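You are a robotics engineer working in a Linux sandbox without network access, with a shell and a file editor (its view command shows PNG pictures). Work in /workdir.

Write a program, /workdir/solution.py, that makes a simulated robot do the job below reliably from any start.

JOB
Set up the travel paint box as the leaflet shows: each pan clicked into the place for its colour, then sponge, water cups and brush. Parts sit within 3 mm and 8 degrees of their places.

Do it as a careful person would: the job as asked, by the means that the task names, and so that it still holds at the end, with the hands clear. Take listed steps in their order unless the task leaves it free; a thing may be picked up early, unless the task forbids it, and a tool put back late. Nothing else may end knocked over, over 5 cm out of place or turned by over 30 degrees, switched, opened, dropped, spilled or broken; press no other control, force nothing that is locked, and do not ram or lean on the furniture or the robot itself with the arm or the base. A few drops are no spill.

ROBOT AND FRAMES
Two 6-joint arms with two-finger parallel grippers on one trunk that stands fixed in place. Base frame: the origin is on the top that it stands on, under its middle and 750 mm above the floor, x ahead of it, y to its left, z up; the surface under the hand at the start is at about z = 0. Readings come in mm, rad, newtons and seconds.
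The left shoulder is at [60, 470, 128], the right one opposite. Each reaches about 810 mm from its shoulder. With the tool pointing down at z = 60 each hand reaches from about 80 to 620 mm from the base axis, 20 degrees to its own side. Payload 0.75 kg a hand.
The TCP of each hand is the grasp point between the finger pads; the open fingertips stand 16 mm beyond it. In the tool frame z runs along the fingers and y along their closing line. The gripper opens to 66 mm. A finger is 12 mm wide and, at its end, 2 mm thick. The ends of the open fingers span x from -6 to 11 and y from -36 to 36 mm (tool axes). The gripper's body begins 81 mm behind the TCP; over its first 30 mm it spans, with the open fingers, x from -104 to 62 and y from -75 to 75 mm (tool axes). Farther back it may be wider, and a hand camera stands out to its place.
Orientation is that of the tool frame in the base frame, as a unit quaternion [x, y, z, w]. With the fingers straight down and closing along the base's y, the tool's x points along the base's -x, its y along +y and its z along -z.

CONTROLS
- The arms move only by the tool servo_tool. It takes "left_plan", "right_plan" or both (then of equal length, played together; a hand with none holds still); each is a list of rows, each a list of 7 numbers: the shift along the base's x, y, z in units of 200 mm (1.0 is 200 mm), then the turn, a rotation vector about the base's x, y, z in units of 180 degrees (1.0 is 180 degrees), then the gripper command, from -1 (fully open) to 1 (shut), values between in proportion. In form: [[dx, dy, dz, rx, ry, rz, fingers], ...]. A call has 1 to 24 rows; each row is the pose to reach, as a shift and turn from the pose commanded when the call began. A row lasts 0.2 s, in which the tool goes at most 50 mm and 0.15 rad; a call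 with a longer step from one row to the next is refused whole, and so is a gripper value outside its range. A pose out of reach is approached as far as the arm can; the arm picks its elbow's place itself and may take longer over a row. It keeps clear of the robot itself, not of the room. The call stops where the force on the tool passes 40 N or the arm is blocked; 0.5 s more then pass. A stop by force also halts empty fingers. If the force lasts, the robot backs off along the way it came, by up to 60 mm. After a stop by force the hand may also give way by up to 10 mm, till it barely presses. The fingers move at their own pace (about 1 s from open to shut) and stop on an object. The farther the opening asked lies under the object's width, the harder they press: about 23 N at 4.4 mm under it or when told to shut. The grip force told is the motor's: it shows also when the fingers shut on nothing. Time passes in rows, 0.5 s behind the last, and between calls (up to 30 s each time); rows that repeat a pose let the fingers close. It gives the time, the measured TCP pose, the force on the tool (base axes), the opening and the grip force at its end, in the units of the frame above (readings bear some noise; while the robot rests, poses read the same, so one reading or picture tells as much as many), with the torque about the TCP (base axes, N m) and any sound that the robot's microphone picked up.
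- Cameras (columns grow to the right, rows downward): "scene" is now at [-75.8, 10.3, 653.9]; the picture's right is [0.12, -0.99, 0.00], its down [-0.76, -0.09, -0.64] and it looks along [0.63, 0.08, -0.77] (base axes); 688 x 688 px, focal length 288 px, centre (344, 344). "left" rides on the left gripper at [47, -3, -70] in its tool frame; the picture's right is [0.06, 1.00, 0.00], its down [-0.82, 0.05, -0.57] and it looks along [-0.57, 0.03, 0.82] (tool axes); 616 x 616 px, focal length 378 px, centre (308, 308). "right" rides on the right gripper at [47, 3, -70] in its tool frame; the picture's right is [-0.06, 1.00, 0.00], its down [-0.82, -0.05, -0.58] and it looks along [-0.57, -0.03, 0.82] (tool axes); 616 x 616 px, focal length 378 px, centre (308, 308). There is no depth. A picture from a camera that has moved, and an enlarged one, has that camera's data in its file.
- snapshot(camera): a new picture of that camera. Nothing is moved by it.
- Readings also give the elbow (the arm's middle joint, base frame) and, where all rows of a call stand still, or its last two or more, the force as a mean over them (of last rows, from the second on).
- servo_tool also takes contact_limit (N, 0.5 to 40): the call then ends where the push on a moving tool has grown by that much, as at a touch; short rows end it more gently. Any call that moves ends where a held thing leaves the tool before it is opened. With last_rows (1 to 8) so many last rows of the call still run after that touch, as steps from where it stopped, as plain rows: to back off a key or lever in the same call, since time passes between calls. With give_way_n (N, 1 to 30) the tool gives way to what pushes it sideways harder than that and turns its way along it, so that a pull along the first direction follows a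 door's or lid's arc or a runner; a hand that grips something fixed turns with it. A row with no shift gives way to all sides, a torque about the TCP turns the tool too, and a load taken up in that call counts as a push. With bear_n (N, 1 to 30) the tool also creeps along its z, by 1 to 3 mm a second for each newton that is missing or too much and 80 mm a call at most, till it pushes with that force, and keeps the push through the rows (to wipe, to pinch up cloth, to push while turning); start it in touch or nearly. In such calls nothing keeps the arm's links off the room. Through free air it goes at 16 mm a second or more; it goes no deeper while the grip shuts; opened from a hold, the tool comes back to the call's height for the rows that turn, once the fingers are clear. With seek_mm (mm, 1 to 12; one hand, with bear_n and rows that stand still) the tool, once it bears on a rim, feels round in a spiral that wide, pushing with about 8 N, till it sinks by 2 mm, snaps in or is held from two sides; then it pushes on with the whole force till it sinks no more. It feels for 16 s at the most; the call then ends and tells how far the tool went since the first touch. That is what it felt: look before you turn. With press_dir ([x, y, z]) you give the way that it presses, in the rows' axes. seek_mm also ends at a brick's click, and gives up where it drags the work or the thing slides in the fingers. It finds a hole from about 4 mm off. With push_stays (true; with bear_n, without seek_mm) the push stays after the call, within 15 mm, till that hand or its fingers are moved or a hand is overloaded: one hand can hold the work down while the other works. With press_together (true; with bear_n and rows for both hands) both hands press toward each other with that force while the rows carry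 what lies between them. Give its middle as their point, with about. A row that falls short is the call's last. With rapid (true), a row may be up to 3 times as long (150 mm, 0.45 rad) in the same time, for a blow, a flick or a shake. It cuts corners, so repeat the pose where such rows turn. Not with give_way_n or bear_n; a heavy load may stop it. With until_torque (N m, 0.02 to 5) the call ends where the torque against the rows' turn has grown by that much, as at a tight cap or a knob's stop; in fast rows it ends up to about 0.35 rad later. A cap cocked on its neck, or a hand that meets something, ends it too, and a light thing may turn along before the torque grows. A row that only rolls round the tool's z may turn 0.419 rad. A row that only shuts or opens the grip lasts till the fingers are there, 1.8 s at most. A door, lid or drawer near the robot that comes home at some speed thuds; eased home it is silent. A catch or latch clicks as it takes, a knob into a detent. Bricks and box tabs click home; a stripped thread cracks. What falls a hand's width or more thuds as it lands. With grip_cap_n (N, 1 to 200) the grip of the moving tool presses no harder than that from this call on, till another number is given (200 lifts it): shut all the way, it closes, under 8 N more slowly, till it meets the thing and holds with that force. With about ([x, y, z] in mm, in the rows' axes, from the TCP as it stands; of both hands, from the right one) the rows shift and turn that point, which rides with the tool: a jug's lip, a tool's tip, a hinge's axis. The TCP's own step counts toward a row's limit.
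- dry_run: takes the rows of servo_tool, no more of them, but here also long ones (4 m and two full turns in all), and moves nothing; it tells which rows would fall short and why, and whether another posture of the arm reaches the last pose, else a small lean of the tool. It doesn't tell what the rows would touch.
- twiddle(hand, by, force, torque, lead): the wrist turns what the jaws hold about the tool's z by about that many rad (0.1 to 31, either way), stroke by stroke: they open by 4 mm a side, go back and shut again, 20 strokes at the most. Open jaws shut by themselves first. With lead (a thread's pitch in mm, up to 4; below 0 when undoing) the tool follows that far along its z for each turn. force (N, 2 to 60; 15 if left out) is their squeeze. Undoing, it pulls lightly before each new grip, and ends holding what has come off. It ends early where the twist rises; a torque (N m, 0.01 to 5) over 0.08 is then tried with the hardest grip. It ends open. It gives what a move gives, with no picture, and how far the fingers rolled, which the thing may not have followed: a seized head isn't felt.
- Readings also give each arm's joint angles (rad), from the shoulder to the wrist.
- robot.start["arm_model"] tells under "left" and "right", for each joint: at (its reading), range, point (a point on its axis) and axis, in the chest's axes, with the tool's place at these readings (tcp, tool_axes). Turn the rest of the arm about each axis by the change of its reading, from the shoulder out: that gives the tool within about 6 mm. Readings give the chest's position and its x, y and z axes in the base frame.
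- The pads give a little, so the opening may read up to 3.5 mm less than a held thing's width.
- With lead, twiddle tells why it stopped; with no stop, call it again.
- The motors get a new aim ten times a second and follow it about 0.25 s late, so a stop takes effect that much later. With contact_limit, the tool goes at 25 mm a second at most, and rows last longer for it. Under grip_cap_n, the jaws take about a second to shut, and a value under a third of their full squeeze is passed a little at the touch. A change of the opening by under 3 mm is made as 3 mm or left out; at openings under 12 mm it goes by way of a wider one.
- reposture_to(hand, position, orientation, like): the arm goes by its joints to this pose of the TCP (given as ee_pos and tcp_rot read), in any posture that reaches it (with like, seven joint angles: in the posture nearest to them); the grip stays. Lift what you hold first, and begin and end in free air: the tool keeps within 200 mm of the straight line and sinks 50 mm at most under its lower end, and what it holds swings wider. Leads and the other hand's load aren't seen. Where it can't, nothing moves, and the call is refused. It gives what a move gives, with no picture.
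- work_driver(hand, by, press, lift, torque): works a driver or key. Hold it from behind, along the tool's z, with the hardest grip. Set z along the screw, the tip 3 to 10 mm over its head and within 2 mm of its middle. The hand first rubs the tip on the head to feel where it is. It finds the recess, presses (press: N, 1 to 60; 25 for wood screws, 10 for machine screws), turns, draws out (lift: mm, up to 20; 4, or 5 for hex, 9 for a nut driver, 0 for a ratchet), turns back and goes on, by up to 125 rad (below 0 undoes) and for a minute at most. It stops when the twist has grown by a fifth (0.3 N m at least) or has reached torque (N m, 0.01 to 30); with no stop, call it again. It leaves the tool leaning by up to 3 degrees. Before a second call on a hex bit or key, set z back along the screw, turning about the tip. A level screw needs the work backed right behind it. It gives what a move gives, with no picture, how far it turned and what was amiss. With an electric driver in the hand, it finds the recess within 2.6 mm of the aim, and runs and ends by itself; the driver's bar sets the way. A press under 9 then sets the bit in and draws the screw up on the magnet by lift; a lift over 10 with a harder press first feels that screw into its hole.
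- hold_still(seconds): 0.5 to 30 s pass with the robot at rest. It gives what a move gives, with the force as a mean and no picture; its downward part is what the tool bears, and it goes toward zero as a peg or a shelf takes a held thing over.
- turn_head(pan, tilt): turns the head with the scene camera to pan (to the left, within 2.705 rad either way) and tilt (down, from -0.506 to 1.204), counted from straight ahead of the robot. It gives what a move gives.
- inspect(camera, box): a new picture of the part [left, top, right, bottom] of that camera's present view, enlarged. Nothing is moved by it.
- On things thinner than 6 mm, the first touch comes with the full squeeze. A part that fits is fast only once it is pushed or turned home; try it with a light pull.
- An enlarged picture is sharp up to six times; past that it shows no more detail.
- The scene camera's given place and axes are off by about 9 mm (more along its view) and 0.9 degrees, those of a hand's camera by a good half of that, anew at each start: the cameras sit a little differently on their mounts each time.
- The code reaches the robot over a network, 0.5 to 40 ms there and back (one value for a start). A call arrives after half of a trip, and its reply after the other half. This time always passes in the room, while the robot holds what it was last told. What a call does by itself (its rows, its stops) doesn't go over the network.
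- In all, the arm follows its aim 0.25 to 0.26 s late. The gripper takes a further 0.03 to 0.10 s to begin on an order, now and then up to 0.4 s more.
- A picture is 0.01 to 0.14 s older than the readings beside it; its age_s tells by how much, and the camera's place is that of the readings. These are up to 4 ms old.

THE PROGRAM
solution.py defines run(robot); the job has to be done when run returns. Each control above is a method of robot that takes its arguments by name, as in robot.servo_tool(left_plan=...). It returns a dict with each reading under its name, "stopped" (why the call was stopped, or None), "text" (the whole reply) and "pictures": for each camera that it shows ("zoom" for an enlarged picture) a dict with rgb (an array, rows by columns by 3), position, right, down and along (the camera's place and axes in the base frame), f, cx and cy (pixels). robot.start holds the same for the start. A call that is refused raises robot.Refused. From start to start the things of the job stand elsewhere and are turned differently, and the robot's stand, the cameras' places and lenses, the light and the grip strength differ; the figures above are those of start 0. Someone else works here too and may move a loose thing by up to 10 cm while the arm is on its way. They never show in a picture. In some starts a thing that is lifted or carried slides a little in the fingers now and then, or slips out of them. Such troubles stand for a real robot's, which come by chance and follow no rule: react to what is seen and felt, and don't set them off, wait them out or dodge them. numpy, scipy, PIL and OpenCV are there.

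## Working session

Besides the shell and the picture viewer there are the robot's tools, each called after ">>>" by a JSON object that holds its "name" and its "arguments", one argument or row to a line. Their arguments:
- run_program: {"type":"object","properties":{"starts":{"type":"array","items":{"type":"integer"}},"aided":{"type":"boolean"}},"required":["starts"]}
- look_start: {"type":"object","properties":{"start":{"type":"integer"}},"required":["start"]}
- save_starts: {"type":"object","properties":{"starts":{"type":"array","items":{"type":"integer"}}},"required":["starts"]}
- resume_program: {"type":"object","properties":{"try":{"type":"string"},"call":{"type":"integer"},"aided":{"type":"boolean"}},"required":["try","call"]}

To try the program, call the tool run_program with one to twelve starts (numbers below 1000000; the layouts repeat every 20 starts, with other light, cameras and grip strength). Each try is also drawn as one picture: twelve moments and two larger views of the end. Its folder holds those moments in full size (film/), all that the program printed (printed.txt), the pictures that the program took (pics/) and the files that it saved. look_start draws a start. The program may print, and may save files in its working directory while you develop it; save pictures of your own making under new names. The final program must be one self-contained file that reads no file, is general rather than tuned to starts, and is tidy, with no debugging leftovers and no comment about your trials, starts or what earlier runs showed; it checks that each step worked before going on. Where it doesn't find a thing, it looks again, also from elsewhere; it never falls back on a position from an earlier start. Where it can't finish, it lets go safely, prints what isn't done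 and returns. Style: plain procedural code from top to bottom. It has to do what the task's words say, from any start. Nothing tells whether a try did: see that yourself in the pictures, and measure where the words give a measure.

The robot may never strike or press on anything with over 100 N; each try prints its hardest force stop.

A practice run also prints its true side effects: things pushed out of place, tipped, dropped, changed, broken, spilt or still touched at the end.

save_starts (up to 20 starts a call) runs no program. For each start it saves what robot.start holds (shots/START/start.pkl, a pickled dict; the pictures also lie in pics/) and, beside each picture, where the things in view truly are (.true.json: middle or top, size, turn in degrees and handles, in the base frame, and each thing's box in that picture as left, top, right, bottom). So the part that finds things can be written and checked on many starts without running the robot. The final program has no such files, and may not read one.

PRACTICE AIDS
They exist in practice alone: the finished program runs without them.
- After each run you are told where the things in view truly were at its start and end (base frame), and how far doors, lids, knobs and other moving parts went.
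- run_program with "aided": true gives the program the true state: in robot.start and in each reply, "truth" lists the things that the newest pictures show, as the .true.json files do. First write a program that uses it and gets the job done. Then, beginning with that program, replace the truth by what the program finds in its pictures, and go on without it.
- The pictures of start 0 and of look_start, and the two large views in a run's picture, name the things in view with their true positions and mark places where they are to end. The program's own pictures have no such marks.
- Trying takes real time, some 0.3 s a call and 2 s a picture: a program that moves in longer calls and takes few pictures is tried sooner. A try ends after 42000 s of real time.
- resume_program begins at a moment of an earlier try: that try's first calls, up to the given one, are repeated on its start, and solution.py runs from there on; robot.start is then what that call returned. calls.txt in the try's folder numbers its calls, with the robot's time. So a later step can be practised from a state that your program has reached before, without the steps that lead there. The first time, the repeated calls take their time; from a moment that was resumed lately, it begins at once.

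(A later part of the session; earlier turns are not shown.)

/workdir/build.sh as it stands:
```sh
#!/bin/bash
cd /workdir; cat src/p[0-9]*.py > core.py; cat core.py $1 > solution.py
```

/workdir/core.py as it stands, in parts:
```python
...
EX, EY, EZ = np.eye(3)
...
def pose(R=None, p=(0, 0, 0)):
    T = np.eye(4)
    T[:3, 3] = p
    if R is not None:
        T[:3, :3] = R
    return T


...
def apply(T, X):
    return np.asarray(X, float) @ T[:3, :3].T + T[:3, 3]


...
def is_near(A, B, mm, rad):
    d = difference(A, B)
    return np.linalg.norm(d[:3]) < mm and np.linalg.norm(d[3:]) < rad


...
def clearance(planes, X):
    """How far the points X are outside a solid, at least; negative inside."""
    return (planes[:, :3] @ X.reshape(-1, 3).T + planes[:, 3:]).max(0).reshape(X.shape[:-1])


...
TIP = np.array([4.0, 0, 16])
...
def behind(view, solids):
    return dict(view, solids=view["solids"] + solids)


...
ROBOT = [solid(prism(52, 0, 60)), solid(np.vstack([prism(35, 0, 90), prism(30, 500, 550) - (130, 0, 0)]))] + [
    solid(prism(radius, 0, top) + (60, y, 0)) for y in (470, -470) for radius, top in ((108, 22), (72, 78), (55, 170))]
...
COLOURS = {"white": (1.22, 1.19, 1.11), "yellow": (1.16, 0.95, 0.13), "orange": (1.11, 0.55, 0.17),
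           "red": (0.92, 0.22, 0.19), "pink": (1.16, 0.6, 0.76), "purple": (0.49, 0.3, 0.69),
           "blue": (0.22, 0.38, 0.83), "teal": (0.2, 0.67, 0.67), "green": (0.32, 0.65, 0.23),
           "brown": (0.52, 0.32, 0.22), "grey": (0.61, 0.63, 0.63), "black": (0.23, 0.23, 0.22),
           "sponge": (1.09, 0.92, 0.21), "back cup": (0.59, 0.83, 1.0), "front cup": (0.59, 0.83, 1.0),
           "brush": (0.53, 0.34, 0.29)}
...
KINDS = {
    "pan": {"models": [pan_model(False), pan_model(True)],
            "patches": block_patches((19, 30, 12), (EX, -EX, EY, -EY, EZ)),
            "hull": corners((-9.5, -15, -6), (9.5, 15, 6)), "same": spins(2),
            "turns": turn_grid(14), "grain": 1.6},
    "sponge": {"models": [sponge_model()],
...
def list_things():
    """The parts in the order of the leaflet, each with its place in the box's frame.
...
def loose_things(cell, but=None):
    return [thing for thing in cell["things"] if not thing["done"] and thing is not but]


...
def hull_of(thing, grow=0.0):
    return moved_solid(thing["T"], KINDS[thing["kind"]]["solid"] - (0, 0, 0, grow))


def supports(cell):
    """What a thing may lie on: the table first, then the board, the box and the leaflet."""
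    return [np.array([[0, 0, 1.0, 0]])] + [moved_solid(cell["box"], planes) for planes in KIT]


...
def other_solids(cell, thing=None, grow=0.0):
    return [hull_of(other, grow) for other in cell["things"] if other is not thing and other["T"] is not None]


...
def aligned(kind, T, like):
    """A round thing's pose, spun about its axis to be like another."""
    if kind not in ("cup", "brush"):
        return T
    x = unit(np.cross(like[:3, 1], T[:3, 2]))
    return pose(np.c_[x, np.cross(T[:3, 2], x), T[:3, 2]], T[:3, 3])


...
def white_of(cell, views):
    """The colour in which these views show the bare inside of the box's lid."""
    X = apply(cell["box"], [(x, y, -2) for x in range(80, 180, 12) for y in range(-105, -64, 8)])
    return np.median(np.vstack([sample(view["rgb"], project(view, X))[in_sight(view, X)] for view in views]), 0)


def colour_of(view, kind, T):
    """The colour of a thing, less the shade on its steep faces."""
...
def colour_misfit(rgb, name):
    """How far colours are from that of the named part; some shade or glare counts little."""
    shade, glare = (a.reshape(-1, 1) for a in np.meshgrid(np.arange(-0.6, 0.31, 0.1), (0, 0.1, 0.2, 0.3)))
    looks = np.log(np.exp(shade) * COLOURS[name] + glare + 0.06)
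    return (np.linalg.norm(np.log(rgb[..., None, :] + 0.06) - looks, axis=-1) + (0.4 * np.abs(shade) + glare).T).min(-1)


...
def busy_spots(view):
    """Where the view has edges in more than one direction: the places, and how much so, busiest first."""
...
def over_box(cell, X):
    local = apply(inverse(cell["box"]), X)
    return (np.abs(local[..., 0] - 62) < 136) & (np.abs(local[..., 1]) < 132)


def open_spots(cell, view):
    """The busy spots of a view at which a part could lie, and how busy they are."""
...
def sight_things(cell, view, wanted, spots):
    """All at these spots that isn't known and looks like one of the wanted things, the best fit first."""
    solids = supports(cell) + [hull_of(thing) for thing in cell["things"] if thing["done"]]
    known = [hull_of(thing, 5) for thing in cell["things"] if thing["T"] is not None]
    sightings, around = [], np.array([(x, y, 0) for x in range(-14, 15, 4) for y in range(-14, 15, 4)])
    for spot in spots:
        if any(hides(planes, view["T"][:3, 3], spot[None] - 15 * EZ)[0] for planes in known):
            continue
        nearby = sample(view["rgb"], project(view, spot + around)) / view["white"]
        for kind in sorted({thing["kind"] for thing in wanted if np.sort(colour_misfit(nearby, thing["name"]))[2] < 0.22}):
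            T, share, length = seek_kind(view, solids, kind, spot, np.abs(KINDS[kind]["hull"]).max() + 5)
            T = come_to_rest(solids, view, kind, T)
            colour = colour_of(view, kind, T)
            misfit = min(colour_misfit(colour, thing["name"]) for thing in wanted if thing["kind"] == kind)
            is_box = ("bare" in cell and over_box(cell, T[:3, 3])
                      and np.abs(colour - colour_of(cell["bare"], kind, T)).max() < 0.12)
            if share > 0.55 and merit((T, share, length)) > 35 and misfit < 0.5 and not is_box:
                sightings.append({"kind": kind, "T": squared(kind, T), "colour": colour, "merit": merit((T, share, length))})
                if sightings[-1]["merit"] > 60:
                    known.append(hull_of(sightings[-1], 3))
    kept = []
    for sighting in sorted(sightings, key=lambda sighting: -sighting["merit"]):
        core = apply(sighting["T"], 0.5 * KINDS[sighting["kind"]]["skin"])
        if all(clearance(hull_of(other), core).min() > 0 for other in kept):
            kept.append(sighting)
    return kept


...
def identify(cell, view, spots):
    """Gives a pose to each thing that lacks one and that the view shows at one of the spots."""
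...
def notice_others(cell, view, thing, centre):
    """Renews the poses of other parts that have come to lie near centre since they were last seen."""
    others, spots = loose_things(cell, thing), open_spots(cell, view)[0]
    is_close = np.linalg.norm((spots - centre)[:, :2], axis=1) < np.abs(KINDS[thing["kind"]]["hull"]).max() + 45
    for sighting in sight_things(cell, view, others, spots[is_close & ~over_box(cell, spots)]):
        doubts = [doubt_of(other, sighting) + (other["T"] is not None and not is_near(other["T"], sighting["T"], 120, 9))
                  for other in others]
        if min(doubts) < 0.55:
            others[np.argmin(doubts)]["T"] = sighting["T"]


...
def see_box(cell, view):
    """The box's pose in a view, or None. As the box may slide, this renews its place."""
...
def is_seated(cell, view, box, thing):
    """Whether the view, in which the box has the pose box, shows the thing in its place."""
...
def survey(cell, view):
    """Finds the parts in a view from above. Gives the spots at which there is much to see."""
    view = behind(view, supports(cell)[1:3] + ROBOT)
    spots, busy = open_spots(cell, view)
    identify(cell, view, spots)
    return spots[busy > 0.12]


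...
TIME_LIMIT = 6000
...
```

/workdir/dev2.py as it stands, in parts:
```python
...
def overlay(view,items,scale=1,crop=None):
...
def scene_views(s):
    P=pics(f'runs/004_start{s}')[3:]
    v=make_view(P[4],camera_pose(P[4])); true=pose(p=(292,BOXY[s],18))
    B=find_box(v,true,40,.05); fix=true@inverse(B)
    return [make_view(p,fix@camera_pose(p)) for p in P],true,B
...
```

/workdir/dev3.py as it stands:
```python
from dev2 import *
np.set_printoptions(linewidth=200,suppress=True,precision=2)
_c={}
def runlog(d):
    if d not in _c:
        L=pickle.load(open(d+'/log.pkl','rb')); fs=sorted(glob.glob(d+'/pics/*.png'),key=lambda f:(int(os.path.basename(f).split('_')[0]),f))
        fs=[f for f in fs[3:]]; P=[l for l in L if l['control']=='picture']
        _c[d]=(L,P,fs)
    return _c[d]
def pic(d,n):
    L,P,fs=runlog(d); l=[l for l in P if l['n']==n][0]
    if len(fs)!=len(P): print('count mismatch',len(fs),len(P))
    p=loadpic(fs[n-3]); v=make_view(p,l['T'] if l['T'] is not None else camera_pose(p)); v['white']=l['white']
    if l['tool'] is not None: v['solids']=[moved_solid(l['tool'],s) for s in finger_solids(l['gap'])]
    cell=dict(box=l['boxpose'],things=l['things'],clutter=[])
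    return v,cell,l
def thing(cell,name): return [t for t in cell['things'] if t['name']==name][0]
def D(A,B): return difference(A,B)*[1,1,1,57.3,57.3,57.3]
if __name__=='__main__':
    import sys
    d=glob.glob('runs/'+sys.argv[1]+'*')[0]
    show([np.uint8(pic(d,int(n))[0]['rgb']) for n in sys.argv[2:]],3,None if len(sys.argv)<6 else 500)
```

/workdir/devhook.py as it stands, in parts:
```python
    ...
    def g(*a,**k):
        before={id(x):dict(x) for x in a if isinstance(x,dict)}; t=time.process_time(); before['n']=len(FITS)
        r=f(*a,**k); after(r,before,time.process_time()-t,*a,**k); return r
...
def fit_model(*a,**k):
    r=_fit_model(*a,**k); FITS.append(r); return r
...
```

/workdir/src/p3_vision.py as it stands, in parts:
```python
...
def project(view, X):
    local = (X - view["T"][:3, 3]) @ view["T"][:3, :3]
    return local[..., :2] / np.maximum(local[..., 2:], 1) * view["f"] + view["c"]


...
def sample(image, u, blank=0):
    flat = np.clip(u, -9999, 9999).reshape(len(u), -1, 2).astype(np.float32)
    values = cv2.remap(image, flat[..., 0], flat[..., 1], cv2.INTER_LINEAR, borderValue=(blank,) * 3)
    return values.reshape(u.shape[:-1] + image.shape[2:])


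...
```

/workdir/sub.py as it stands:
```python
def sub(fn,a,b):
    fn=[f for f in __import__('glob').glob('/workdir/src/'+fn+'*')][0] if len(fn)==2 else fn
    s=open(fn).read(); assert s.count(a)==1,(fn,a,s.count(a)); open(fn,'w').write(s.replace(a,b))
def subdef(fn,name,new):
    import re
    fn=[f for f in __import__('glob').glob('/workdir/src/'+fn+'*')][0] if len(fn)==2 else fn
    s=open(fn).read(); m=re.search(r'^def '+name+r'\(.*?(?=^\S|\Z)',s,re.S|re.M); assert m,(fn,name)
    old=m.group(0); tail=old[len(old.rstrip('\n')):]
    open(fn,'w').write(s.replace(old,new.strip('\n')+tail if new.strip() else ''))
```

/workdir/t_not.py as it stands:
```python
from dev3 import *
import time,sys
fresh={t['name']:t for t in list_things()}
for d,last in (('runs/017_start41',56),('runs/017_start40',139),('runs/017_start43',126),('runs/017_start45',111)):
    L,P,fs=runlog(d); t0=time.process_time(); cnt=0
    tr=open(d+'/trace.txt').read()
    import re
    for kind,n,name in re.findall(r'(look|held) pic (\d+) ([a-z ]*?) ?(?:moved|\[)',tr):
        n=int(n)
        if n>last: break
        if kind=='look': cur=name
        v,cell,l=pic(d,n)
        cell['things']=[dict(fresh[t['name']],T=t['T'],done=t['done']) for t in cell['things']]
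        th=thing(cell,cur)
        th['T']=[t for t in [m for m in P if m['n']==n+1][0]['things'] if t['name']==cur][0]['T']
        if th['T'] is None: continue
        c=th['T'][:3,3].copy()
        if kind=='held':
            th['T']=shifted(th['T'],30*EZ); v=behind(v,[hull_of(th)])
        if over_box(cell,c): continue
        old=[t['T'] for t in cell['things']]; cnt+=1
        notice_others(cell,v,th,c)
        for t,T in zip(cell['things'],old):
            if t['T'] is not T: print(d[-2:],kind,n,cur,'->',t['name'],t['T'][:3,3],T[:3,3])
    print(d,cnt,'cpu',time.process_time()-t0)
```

```bash
cd /workdir; export OMP_NUM_THREADS=1 OPENBLAS_NUM_THREADS=1
cat > t_chk.py <<'E'
from dev3 import *
import core
fresh={t['name']:t for t in list_things()}
F=[]; _f=core.fit_model
def fm(*a,**k):
    r=_f(*a,**k); F.append(r); return r
core.fit_model=fm
def head(d,ns):
    vs=[pic(d,n) for n in ns]; v,cell,l=vs[0]
    return dict(v,rgb=np.hstack([x[0]['rgb'] for x in vs])),cell
for d,n in (('runs/017_start40',140),('runs/017_start45',112)):
    L,P,fs=runlog(d); print([(l['n'],l['box']) for l in P if n-1<=l['n']<n+3])
    ns=[l['n'] for l in P if n<=l['n']<n+2 and l['box'] is not None and l['box'][1]==[m for m in P if m['n']==n][0]['box'][1]]
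    v,cell=head(d,ns[:1])
    cell['things']=[dict(fresh[t['name']],T=t['T'],done=t['done']) for t in cell['things']]
    b0=cell['box']; box=see_box(cell,v); print('box',D(box,b0),F[-1][1:])
    for t in cell['things']:
        r=is_seated(cell,v,box,t); P0=box@t['place']; print('  ',t['name'],r,D(aligned(t['kind'],F[-1][0],P0),P0).round(1),'%.2f %.0f'%F[-1][1:])
for d,ns in (('runs/017_start40',(121,138,139)),('runs/017_start43',(110,126)),('runs/017_start45',(99,111))):
  for n in ns:
    v,cell,l=pic(d,n); cell['things']=[dict(fresh[t['name']],T=t['T'],done=t['done']) for t in cell['things']]
    t=loose_things(cell)[0]; box=see_box(cell,v)
    r=is_seated(cell,v,box,t); P0=box@t['place']; print(d[-2:],n,t['name'],r,D(aligned(t['kind'],F[-1][0],P0),P0).round(1),'%.2f %.0f'%F[-1][1:])
E
timeout 500 python t_chk.py
```

```text
[(139, None), (140, (np.int64(248), np.int64(297), np.int64(359), np.int64(408))), (141, (np.int64(77), np.int64(248), np.int64(188), np.int64(359))), (142, (np.int64(188), np.int64(248), np.int64(299), np.int64(359)))]
box [ 0.65  0.86 -0.19  0.02 -0.24 -0.02] (np.float64(0.695121921028143), np.float64(3499.978995166554))
   purple True [ 0.1  0.1 -0.3  0.7  1.1 -0.4] 0.74 163
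   red True [ 0.2  0.2 -0.4  0.8  1.2  0.2] 0.78 163
   yellow True [-0.2 -0.1  0.1  0.   0.3 -0.2] 0.77 164
   pink True [ 0.   0.1 -0.2  0.7  3.2  0.3] 0.75 162
   orange True [-0.  -0.  -0.2 -0.   0.8 -0. ] 0.82 164
   white True [-0.   0.  -0.5 -1.4  2.3  0.3] 0.81 131
   black True [-0.4  0.1  0.3  0.5  1.  -0.6] 0.90 165
   brown True [-0.4  0.1  0.1  0.4  1.9  0.3] 0.85 165
   teal True [-0.3 -0.1  0.3 -0.3  0.7 -0. ] 0.86 166
   grey True [-0.5  0.1 -0.   0.9  2.6  0.2] 0.84 165
   green True [-0.3 -0.   0.3  0.2  0.7  0.1] 0.85 166
   blue True [-0.2 -0.2  0.2 -0.8  0.8  0.1] 0.88 166
   sponge True [ 0.7 -0.5 -0.6 -3.5 -0.1 -0.1] 0.91 178
   back cup True [ 0.6  0.1 -0.3  0.1  0.4  0. ] 0.91 169
   front cup True [-0.3 -0.2  0.  -0.   0.4  0. ] 0.89 169
   brush False [-0.5  1.4  0.4  0.  -0.   0.6] 0.45 301
[(111, None), (112, (np.int64(238), np.int64(284), np.int64(367), np.int64(413))), (113, (np.int64(39), np.int64(225), np.int64(168), np.int64(354))), (114, (np.int64(168), np.int64(225), np.int64(297), np.int64(354)))]
box [ 0.63 -0.42 -0.37  0.13 -0.29 -0.08] (np.float64(0.6569630816958818), np.float64(3489.470812662829))
   purple True [-0.   0.2 -0.4  1.4  2.5 -0. ] 0.68 162
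   red True [-0.   0.1 -0.3  0.3  0.7  0.5] 0.73 163
   yellow True [ 0.  -0.   0.   0.2  2.9  0.2] 0.82 163
   pink True [-0.1  0.3 -0.2  2.1  3.9  0. ] 0.69 163
   orange True [-0.1  0.1 -0.3  0.2  2.8  0.1] 0.68 162
   white True [ 0.2  0.1 -0.3 -0.3  1.1  0.3] 0.94 131
   black True [-0.4  0.1  0.3  1.   0.4  1.4] 0.93 165
   brown True [-0.4  0.   0.2  0.3  1.2  0.7] 0.91 165
   teal True [-0.4 -0.1  0.5 -0.4  0.5  1.1] 0.92 166
   grey True [-0.5  0.1  0.7  1.3  0.  -0. ] 0.87 165
   green True [-0.4 -0.1  0.5 -0.3  0.4 -0.6] 0.90 165
   blue True [-0.4 -0.  -0.1 -0.4  2.   0.4] 0.91 165
   sponge True [ 0.3 -0.7 -0.6 -3.8 -0.1 -0.2] 0.91 177
   back cup True [ 0.1 -0.7  0.  -0.1  0.4  0. ] 0.93 169
   front cup True [-0.4 -0.1  0.  -0.   0.3  0. ] 0.92 169
   brush True [ 0.4  2.   0.7  0.5 -0.   0.3] 0.59 301
40 121 sponge True [ 0.4 -0.6  1.6 -0.  -3.4  0.1] 0.85 175
40 138 brush True [-0.7  1.2 -0.1  1.   0.   0.3] 0.61 231
40 139 brush True [-0.7  0.7 -0.4  2.   0.   0.3] 0.75 273
43 110 sponge True [-0.4 -0.3 -0.3 -0.2 -0.1 -0.3] 0.95 174
43 126 brush False [-0.2  2.3 -0.1  0.7  0.  -0.1] 0.57 223
45 99 sponge True [ 0.1 -0.7 -0.3 -0.3 -0.1  0. ] 0.96 172
45 111 brush True [ 0.6  1.7  0.1  1.1 -0.   0. ] 0.67 245
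```

```bash
cd /workdir; export OMP_NUM_THREADS=1 OPENBLAS_NUM_THREADS=1; python - <<'E'
import json,glob
f=glob.glob('shots/0/pics/*scene*.true.json')[0]
t=json.load(open(f)); 
t=t if isinstance(t,list) else t.get('things',t)
for x in t:
    if any(k in str(x.get('name')) for k in ('brush','box','place')): print(x)
E
python - <<'E'
from sub import *
sub('p7','''    shade, glare = (a.reshape(-1, 1) for a in np.meshgrid(np.arange(-0.6, 0.31, 0.1), (0, 0.1, 0.2, 0.3)))
    looks = np.log(np.exp(shade) * COLOURS[name] + glare + 0.06)
    return (np.linalg.norm(np.log(rgb[..., None, :] + 0.06) - looks, axis=-1) + (0.4 * np.abs(shade) + glare).T).min(-1)
''','''    shade, glare = (a.ravel() for a in np.meshgrid(np.arange(-0.6, 0.31, 0.1), (0, 0.1, 0.2, 0.3)))
    looks = np.log(np.outer(np.exp(shade), COLOURS[name]) + glare[:, None] + 0.06)
    return (np.linalg.norm(np.log(rgb[..., None, :] + 0.06) - looks, axis=-1) + 0.4 * np.abs(shade) + glare).min(-1)
''')
E
./build.sh devhook.py
cat > t_a.py <<'E'
from dev3 import *
fresh={t['name']:t for t in list_things()}
ims=[]
for d,n in (('runs/017_start40',140),('runs/017_start45',112),('runs/017_start43',126),('runs/017_start45',111)):
    v,cell,l=pic(d,n); cell['things']=[dict(fresh[t['name']],T=t['T'],done=t['done']) for t in cell['things']]
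    t=thing(cell,'brush'); box=see_box(cell,v); P=box@t['place']
    T,s,_=fit_model(v,t['model'],P,(3,2,1,.6),spread=(3,3,1.5,.02,.02,.02))
    im=overlay(v,[(t['model'],T,(0,255,0))],3)
    u=(project(v,apply(T,KINDS['brush']['hull']))+.5)*3; lo=np.maximum(u.min(0)-60,0).astype(int); hi=(u.max(0)+60).astype(int)
    im=im[lo[1]:hi[1],lo[0]:hi[0]]
    if im.shape[0]>im.shape[1]: im=np.rot90(im)
    ims.append(cv2.resize(im,(1300,int(1300*im.shape[0]/im.shape[1]))))
cv2.imwrite('/tmp/v.png',np.vstack(ims)[...,::-1])
v,cell,l=pic('runs/017_start41',52); cell['things']=[dict(fresh[t['name']],T=t['T'],done=t['done']) for t in cell['things']]
sp,b=busy_spots(v); print(sp.round(),b); print(open_spots(cell,v)[0].round())
E
timeout 100 python t_a.py
```

```text
{'name': 'short travel brush', 'centre': [466.0, -122.0, 28.0], 'size': [142.0, 9.0, 9.0], 'yaw': -90.0, 'tilt': 9, 'foot_top_z': [23.0, 33.0], 'box': [390, 347, 439, 353]}
[[-54837.   3685.  22263.]
 [-54660.  -9002.  23493.]
 [   355.    256.     20.]
 [     8.    392.     20.]
 [   -74.    250.     20.]
 [-53434.   3176.   8419.]
 [   354.    314.     20.]
 [   267.    275.     20.]
 [   351.    340.     20.]
 [-55286.  36675.  18939.]
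 [   168.    538.     20.]
 [   375.    327.     20.]
 [-53223. -32502.  14745.]
 [-53933. -45036.  24776.]
 [   381.    339.     20.]
 [-55018. -42435.  34959.]
 [-55527. -24818.  35867.]] [0.26 0.24 0.24 0.24 0.24 0.22 0.22 0.2  0.18 0.15 0.15 0.14 0.12 0.1  0.09 0.09 0.08]
[[354. 314.  20.]
 [351. 340.  20.]
 [375. 327.  20.]
 [381. 339.  20.]]
```

View /tmp/v.png

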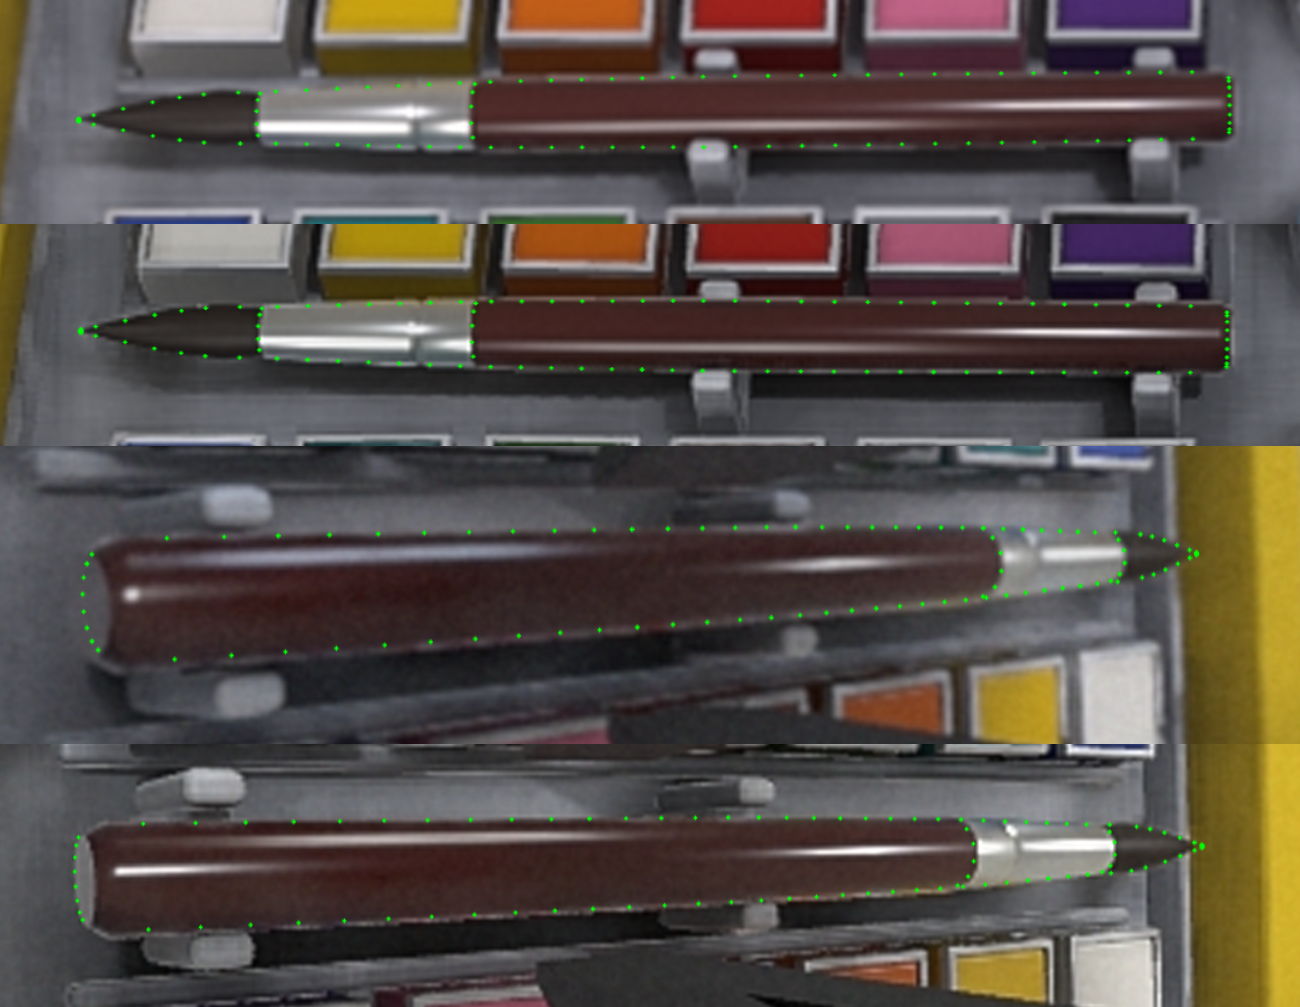

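```bash
cd /workdir; export OMP_NUM_THREADS=1 OPENBLAS_NUM_THREADS=1; ls runs/004_start0/pics | grep png | tr '\n' ' '; cat > t_a.py <<'E'
from dev2 import *
V,true,B=scene_views(0)
# leaflet plane in box frame
a=np.radians(30); up=np.array([np.sin(a),0,np.cos(a)])
ims=[]
best=None
C=apply(true,np.array([226,0,-5])+150*up)
for i,v in enumerate(V):
    u=project(v,C); print(i,round(v['f']),u.round())
s=3.5
ys=np.arange(215,-215,-1/s); hs=np.arange(305,0,-1/s)
X=apply(true,np.array([226,0,-5])+hs[:,None,None]*up+ys[None,:,None]*EY)
im=None
for v in sorted(V,key=lambda v:v['f']):
    p=sample(v['rgb'],project(v,X),np.nan)
    im=p if im is None else np.where(np.isnan(p),im,p)
cv2.imwrite('/tmp/v.png',np.uint8(np.nan_to_num(im).clip(0,255))[...,::-1])
E
timeout 200 python t_a.py
```

```text
0 288 [345. 284.]
1 1103 [317. 309.]
2 620 [352. 118.]
3 1323 [ 866. -184.]
4 1323 [ 376. -239.]
5 1323 [-147. -294.]
6 1323 [747. 105.]
7 1323 [-106.   27.]
```

View /tmp/v.png

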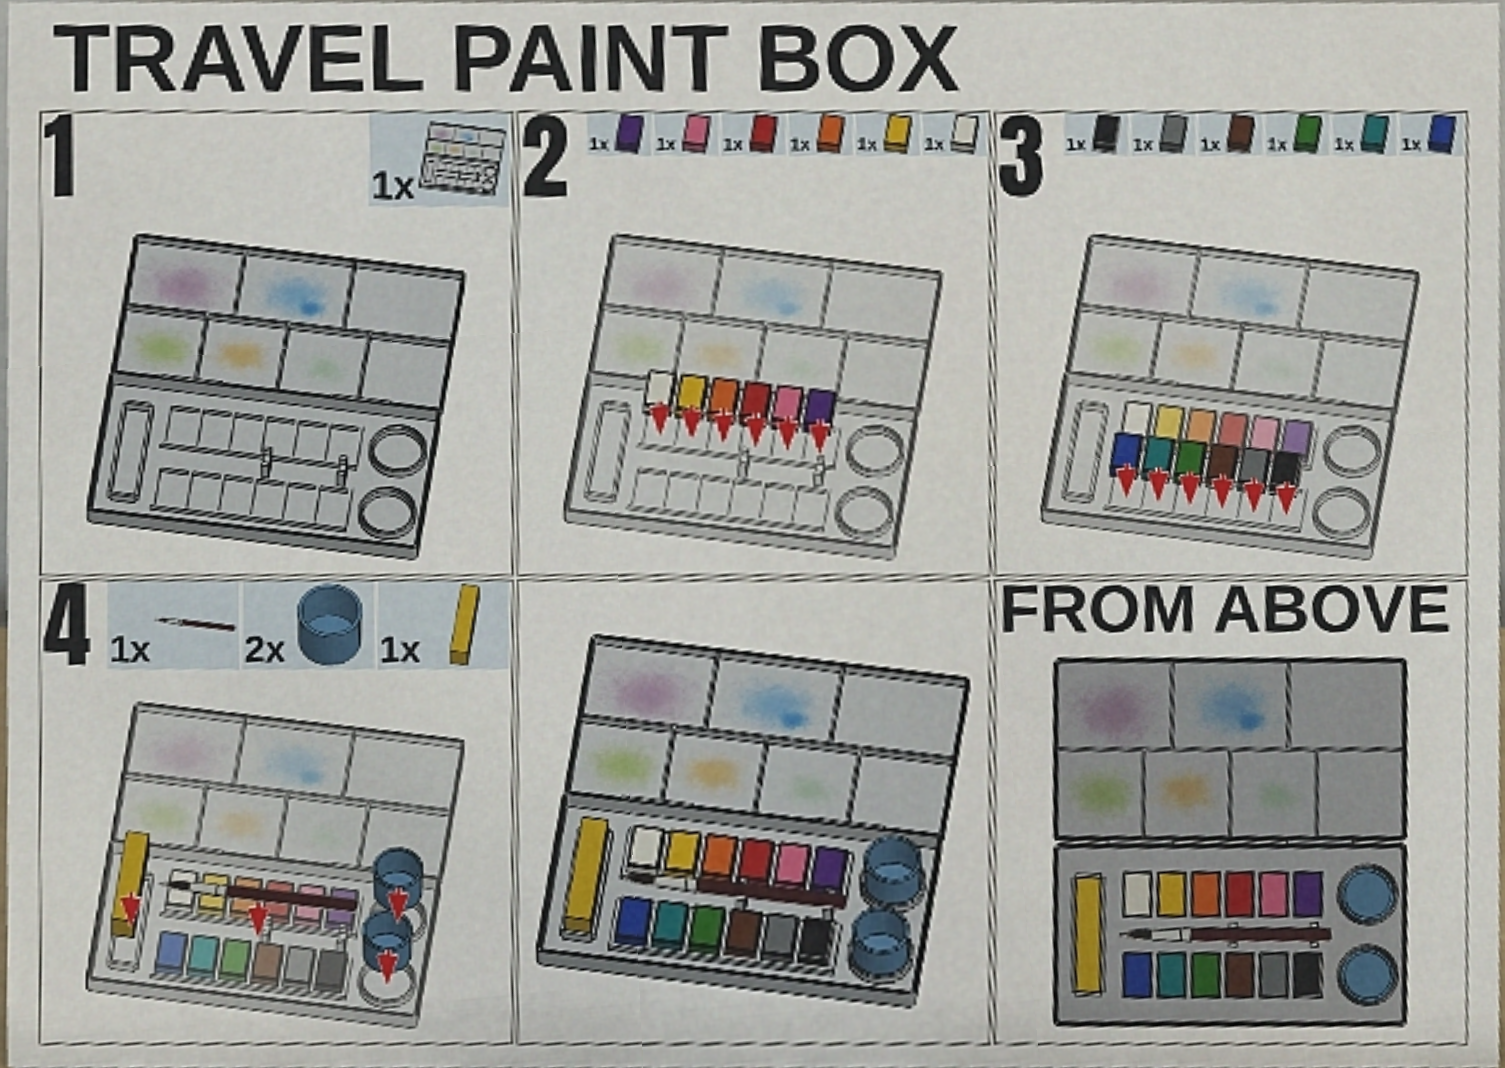

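```bash
cd /workdir; export OMP_NUM_THREADS=1 OPENBLAS_NUM_THREADS=1; cat > t_a.py <<'E'
from dev2 import *
a=np.radians(30); up=np.array([np.sin(a),0,np.cos(a)]); out=[]
for st in (0,1,3,8):
    V,true,B=scene_views(st); s=14
    ys=np.arange(-85,-192,-1/s); hs=np.arange(60,15,-1/s)
    X=apply(true,np.array([226,0,-5])+hs[:,None,None]*up+ys[None,:,None]*EY)
    im=None
    for v in sorted(V,key=lambda v:v['f']):
        p=sample(v['rgb'],project(v,X),np.nan)
        im=p if im is None else np.where(np.isnan(p),im,p)
    out.append(im)
    # pans of back row by chroma, brush handle by darkness
    im=np.nan_to_num(im); g=im.mean(2)
    red=(im[...,0]-im[...,1])/(g+10)
    m=(red>0.35)&(g<0.45*np.median(g)+15)
    n,lab,stt,cen=cv2.connectedComponentsWithStats(np.uint8(m)); k=1+np.argmax(stt[1:,2]); row=int(cen[k][1])
    prof=g[row-3:row+4].mean(0)
    x0,x1=stt[k,0],stt[k,0]+stt[k,2]
    def cross(x,sgn):
        d=gaussian_filter1d(prof,4,order=1)*sgn; w=d[x-25:x+25]; return x-25+np.argmax(w)
    fb,butt=cross(x0,-1),cross(x1,1)
    cs=[]
    for off in (-158,162):
        pr=im[row+off-30:row+off+30].mean(0); bg=np.median(im[row-70:row-60,350:1100],(0,1))
        d=np.abs(gaussian_filter1d(pr.mean(1),3,order=1))
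        cs.append(pr)
    pr=cs[1].mean(1)   # front row: dark pans on grey
    best=max(((-np.interp(c+p*np.arange(6)[:,None]+np.linspace(-.38,.38,15)*p,np.arange(len(pr)),pr).mean()+np.interp(c+p*(np.arange(7)-.5),np.arange(len(pr)),pr).mean(),c,p) for c in np.arange(150,320,.5) for p in np.arange(130,142,.2)))
    _,c,p=best; y=lambda x:61.8-(x-c)/p*23
    print(st,'pitch',round(p,1),'ferrule',round(y(fb),1),'butt',round(y(butt),1),'-> middle',round(y(fb)-22,1),round(y(butt)+71,1))
cv2.imwrite('/tmp/v.png',np.uint8(np.nan_to_num(out[0]).clip(0,255))[...,::-1])
E
timeout 300 python t_a.py
```

```text
0 pitch 139.6 ferrule 2.3 butt -17.4 -> middle -19.7 53.6
1 pitch 141.8 ferrule 3.0 butt -16.5 -> middle -19.0 54.5
3 pitch 137.0 ferrule -19.9 butt -40.0 -> middle -41.9 31.0
8 pitch 141.0 ferrule -19.4 butt -38.9 -> middle -41.4 32.1/workdir/t_a.py:24: RuntimeWarning: Mean of empty slice.
  pr=im[row+off-30:row+off+30].mean(0); bg=np.median(im[row-70:row-60,350:1100],(0,1))
numpy/_core/_methods.py:136: RuntimeWarning: invalid value encountered in divide
  ret = um.true_divide(
```

View /tmp/v.png

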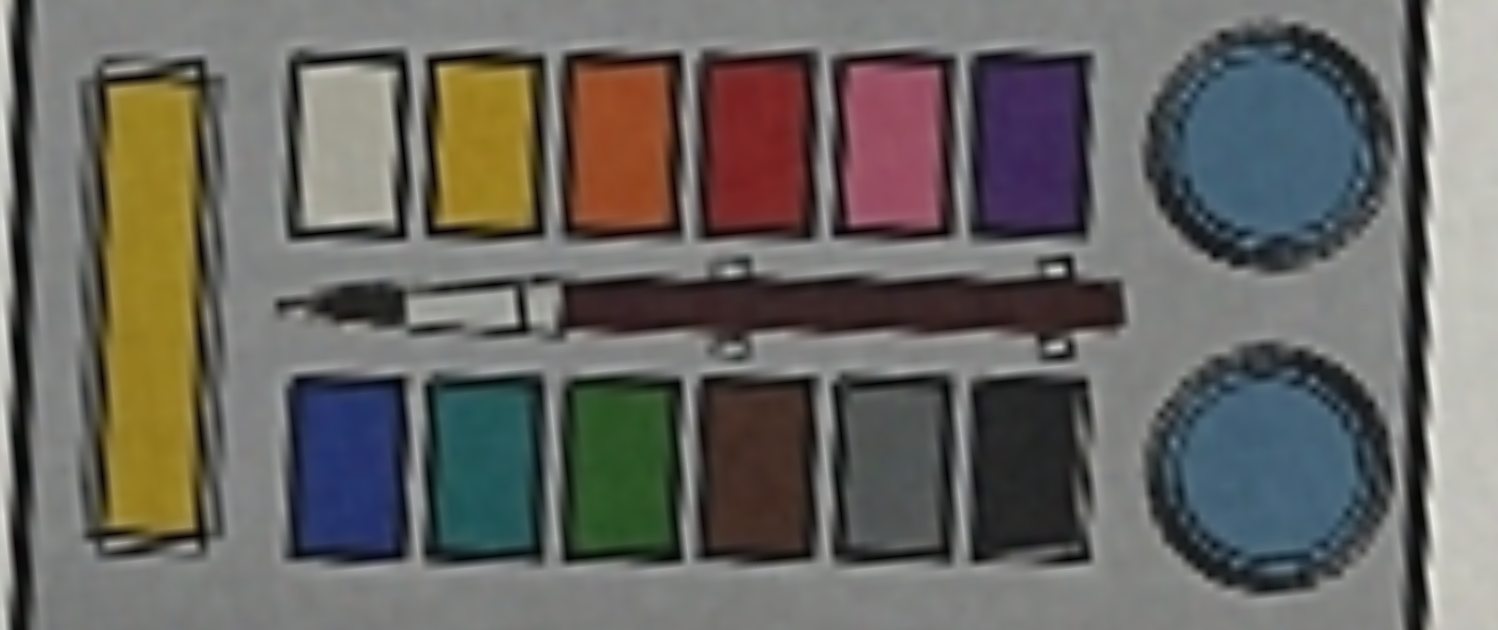

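```bash
cd /workdir; export OMP_NUM_THREADS=1 OPENBLAS_NUM_THREADS=1; cat > t_a.py <<'E'
from dev3 import *
import core
fresh={t['name']:t for t in list_things()}
v,cell,l=pic('runs/017_start41',52); cell['things']=[dict(fresh[t['name']],T=t['T'],done=t['done']) for t in cell['things']]
th=thing(cell,'pink'); th['T']=pose(th['T'][:3,:3],apply(l['tool'],TIP))
v=behind(v,[hull_of(th)])
_s=core.seek_kind
def sk(*a,**k):
    r=_s(*a,**k); print('seek',a[2],a[3],r[0][:3,3],r[0][:3,2],r[1:], colour_of(v,a[2],r[0]),colour_misfit(colour_of(v,a[2],r[0]),'blue')); return r
core.seek_kind=sk
sp=open_spots(cell,v)[0]; print(sp)
print(sight_things(cell,v,loose_things(cell,th),sp))
E
timeout 300 python t_a.py
```

```text
[[354.15 313.61  20.  ]
 [351.22 340.06  20.  ]
 [375.29 326.88  20.  ]
 [380.54 339.39  20.  ]]
seek cup [354.15 313.61  20.  ] [341.92 324.92  37.01] [-0.18  0.98  0.12] (np.float64(0.6112540982559659), np.float64(43.093171602008184)) [0.68 0.63 0.56] 0.911567570727482
seek pan [354.15 313.61  20.  ] [340.56 325.93  17.73] [-0.01 -0.    1.  ] (np.float64(0.8667604466101769), np.float64(220.17107500802356)) [0.58 0.66 0.91] 0.5362176951492384
seek cup [351.22 340.06  20.  ] [332.02 324.71  33.67] [ 0.32 -0.95 -0.01] (np.float64(0.5710773629935276), np.float64(82.74025080119772)) [0.65 0.41 0.4 ] 1.1047054825118
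seek pan [351.22 340.06  20.  ] [340.56 325.93  17.73] [-0.01 -0.    1.  ] (np.float64(0.8667685268897949), np.float64(220.17103397663058)) [0.58 0.66 0.91] 0.536217698218755
[{'kind': 'pan', 'T': array([[  0.93,  -0.36,  -0.01, 341.86],
       [  0.36,   0.93,  -0.  , 325.94],
       [  0.01,  -0.  ,   1.  ,  18.48],
       [  0.  ,   0.  ,   0.  ,   1.  ]]), 'colour': array([0.58, 0.66, 0.87]), 'merit': np.float64(102.76890919307483)}]
```

```bash
cd /workdir; export OMP_NUM_THREADS=1 OPENBLAS_NUM_THREADS=1; python - <<'E'
from sub import *
sub('p7','misfit < 0.5 and not is_box','misfit < 0.7 and not is_box')
sub('p7','''        if min(doubts) < 0.55:''','''        if sighting["merit"] > 60:''')
sub('p7','''(other["T"] is not None and not is_near(other["T"], sighting["T"], 120, 9))''','''0.4 * (other["T"] is not None and not is_near(other["T"], sighting["T"], 120, 9))''')
E
./build.sh devhook.py; cat t_surv.py; timeout 500 python t_not.py
```

```text
from dev2 import *
import time,sys,core
_st=core.sight_things
def st(*a):
    global SG; r=_st(*a); SG=r[0]; return r
core.sight_things=st
for s in range(int(sys.argv[1]),int(sys.argv[2])):
    cell,truth,v=mosaic(s); t0=time.time(); v['solids']=supports(cell)[1:3]+ROBOT; v['white']=white_of(cell,v)
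    spots=identify(cell,v); msg=[]
    for th in cell['things']:
        c=[t for t in truth if th['name'].split()[-1]==t['name'].split()[0] or th['kind']!='pan' and th['kind'] in t['name']]
        if th['T'] is None: msg.append(th['name']+' MISSING'); continue
        t=min(c,key=lambda t:np.linalg.norm(th['T'][:3,3]-t['centre'])); d=th['T'][:3,3]-t['centre']; tilt=np.degrees(np.arccos(th['T'][2,2]))
        if th['kind']=='sponge': tilt=min(tilt,180-tilt)
        if np.abs(d).max()>4.5 or th['kind']!='brush' and abs(tilt-t['tilt'])>9: msg.append('%s off %s tilt %.0f/%d'%(th['name'],d,tilt,t['tilt']))
    extra=[(x['kind'],x['T'][:2,3].round(),round(x['merit'])) for x in SG if not any(x['T'] is th['T'] for th in cell['things'])]
    print(s,'%.0fs'%(time.time()-t0),len(spots),msg,'extra',extra,'least merit %.0f'%min(x['merit'] for x in SG if any(x['T'] is th['T'] for th in cell['things'])),flush=True)
41 look 48 pink -> grey [162.27 366.66   9.75] [281.01 464.27  12.58]
41 held 52 pink -> blue [341.86 325.94  18.48] [275.69 303.38  19.12]
runs/017_start41 10 cpu 6.115607699
40 look 39 red -> brown [352.58 341.24  18.91] [455.62 280.06  19.3 ]
40 look 79 white -> brush [ 477.44 -133.99   28.86] [ 477.39 -123.23   28.  ]
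runs/017_start40 31 cpu 10.107938337
43 look 35 purple -> pink [342.71 342.89  22.41] [325.64 297.71  19.02]
43 look 37 purple -> pink [341.46 342.47  18.76] [325.64 297.71  19.02]
runs/017_start43 31 cpu 8.402535208
45 look 47 pink -> grey [175.06 107.43  12.1 ] [174.26 209.56  12.55]
45 look 75 teal -> brush [ 460.71 -125.47   28.12] [ 461.92 -125.77   27.83]
runs/017_start45 19 cpu 5.555085008999999
```

```bash
cd /workdir; export OMP_NUM_THREADS=1 OPENBLAS_NUM_THREADS=1; python - <<'E'
from sub import *
sub('p7','''    kept = []
    for sighting in sorted(sightings, key=lambda sighting: -sighting["merit"]):
        core = apply(sighting["T"], 0.5 * KINDS[sighting["kind"]]["skin"])
        if all(clearance(hull_of(other), core).min() > 0 for other in kept):
''','''    kept = []
    for sighting in sorted(sightings, key=lambda sighting: -sighting["merit"]):
        core = apply(sighting["T"], 0.5 * KINDS[sighting["kind"]]["skin"])
        if all(clearance(planes, core).min() > 0 for planes in other_solids(cell) + [hull_of(other) for other in kept]):
''')
sub('t_surv.py',"SG=r[0]","SG=r")
sub('t_surv.py',"v['solids']=supports(cell)[1:3]+ROBOT; v['white']=white_of(cell,v)","v['white']=white_of(cell,[v])")
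sub('t_surv.py',"spots=identify(cell,v)","spots=survey(cell,v)")
E
./build.sh devhook.py; (timeout 550 python t_surv.py 20 30 > /tmp/a.txt 2>&1 &) ; timeout 100 python t_not.py; timeout 450 python t_surv.py 30 40; cat /tmp/a.txt
```

```text
41 held 52 pink -> blue [341.86 325.94  18.48] [275.69 303.38  19.12]
runs/017_start41 10 cpu 6.923724528
runs/017_start40 31 cpu 11.495965187
runs/017_start43 31 cpu 9.156253397
runs/017_start45 19 cpu 5.841005719000002
30 29s 51 [] extra [('brush', array([240.,  90.]), 46)] least merit 71
31 22s 47 [] extra [] least merit 53
32 20s 54 [] extra [('brush', array([238.,   0.]), 43)] least merit 65
33 20s 49 [] extra [] least merit 75
34 23s 54 [] extra [] least merit 64
35 26s 51 [] extra [('brush', array([233.,  99.]), 47)] least merit 63
36 23s 49 [] extra [('brush', array([240.,   8.]), 57)] least merit 62
37 21s 49 [] extra [] least merit 54
38 20s 56 [] extra [] least merit 45
39 25s 55 [] extra [('brush', array([236.,  58.]), 49)] least merit 73
20 30s 56 [] extra [] least merit 54
21 29s 52 [] extra [] least merit 73
22 29s 55 [] extra [] least merit 67
23 22s 48 [] extra [('brush', array([240.,  48.]), 57)] least merit 70
24 20s 49 [] extra [] least merit 66
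25 22s 51 [] extra [('brush', array([240.,  51.]), 55)] least merit 75
26 22s 50 [] extra [] least merit 64
27 23s 51 [] extra [] least merit 65
28 21s 49 [] extra [] least merit 71
29 20s 52 [] extra [('brush', array([240.,  -3.]), 56)] least merit 80
```

```bash
cd /workdir; python - <<'E'
from sub import *
sub('p7','''            is_box = ("bare" in cell and over_box(cell, T[:3, 3])
                      and np.abs(colour - colour_of(cell["bare"], kind, T)).max() < 0.12)
''','''            is_box = over_box(cell, T[:3, 3]) and (
                "bare" not in cell or np.abs(colour - colour_of(cell["bare"], kind, T)).max() < 0.12)
''')
E
./build.sh devhook.py; python -c "import core"
```

```text
(no output)
```

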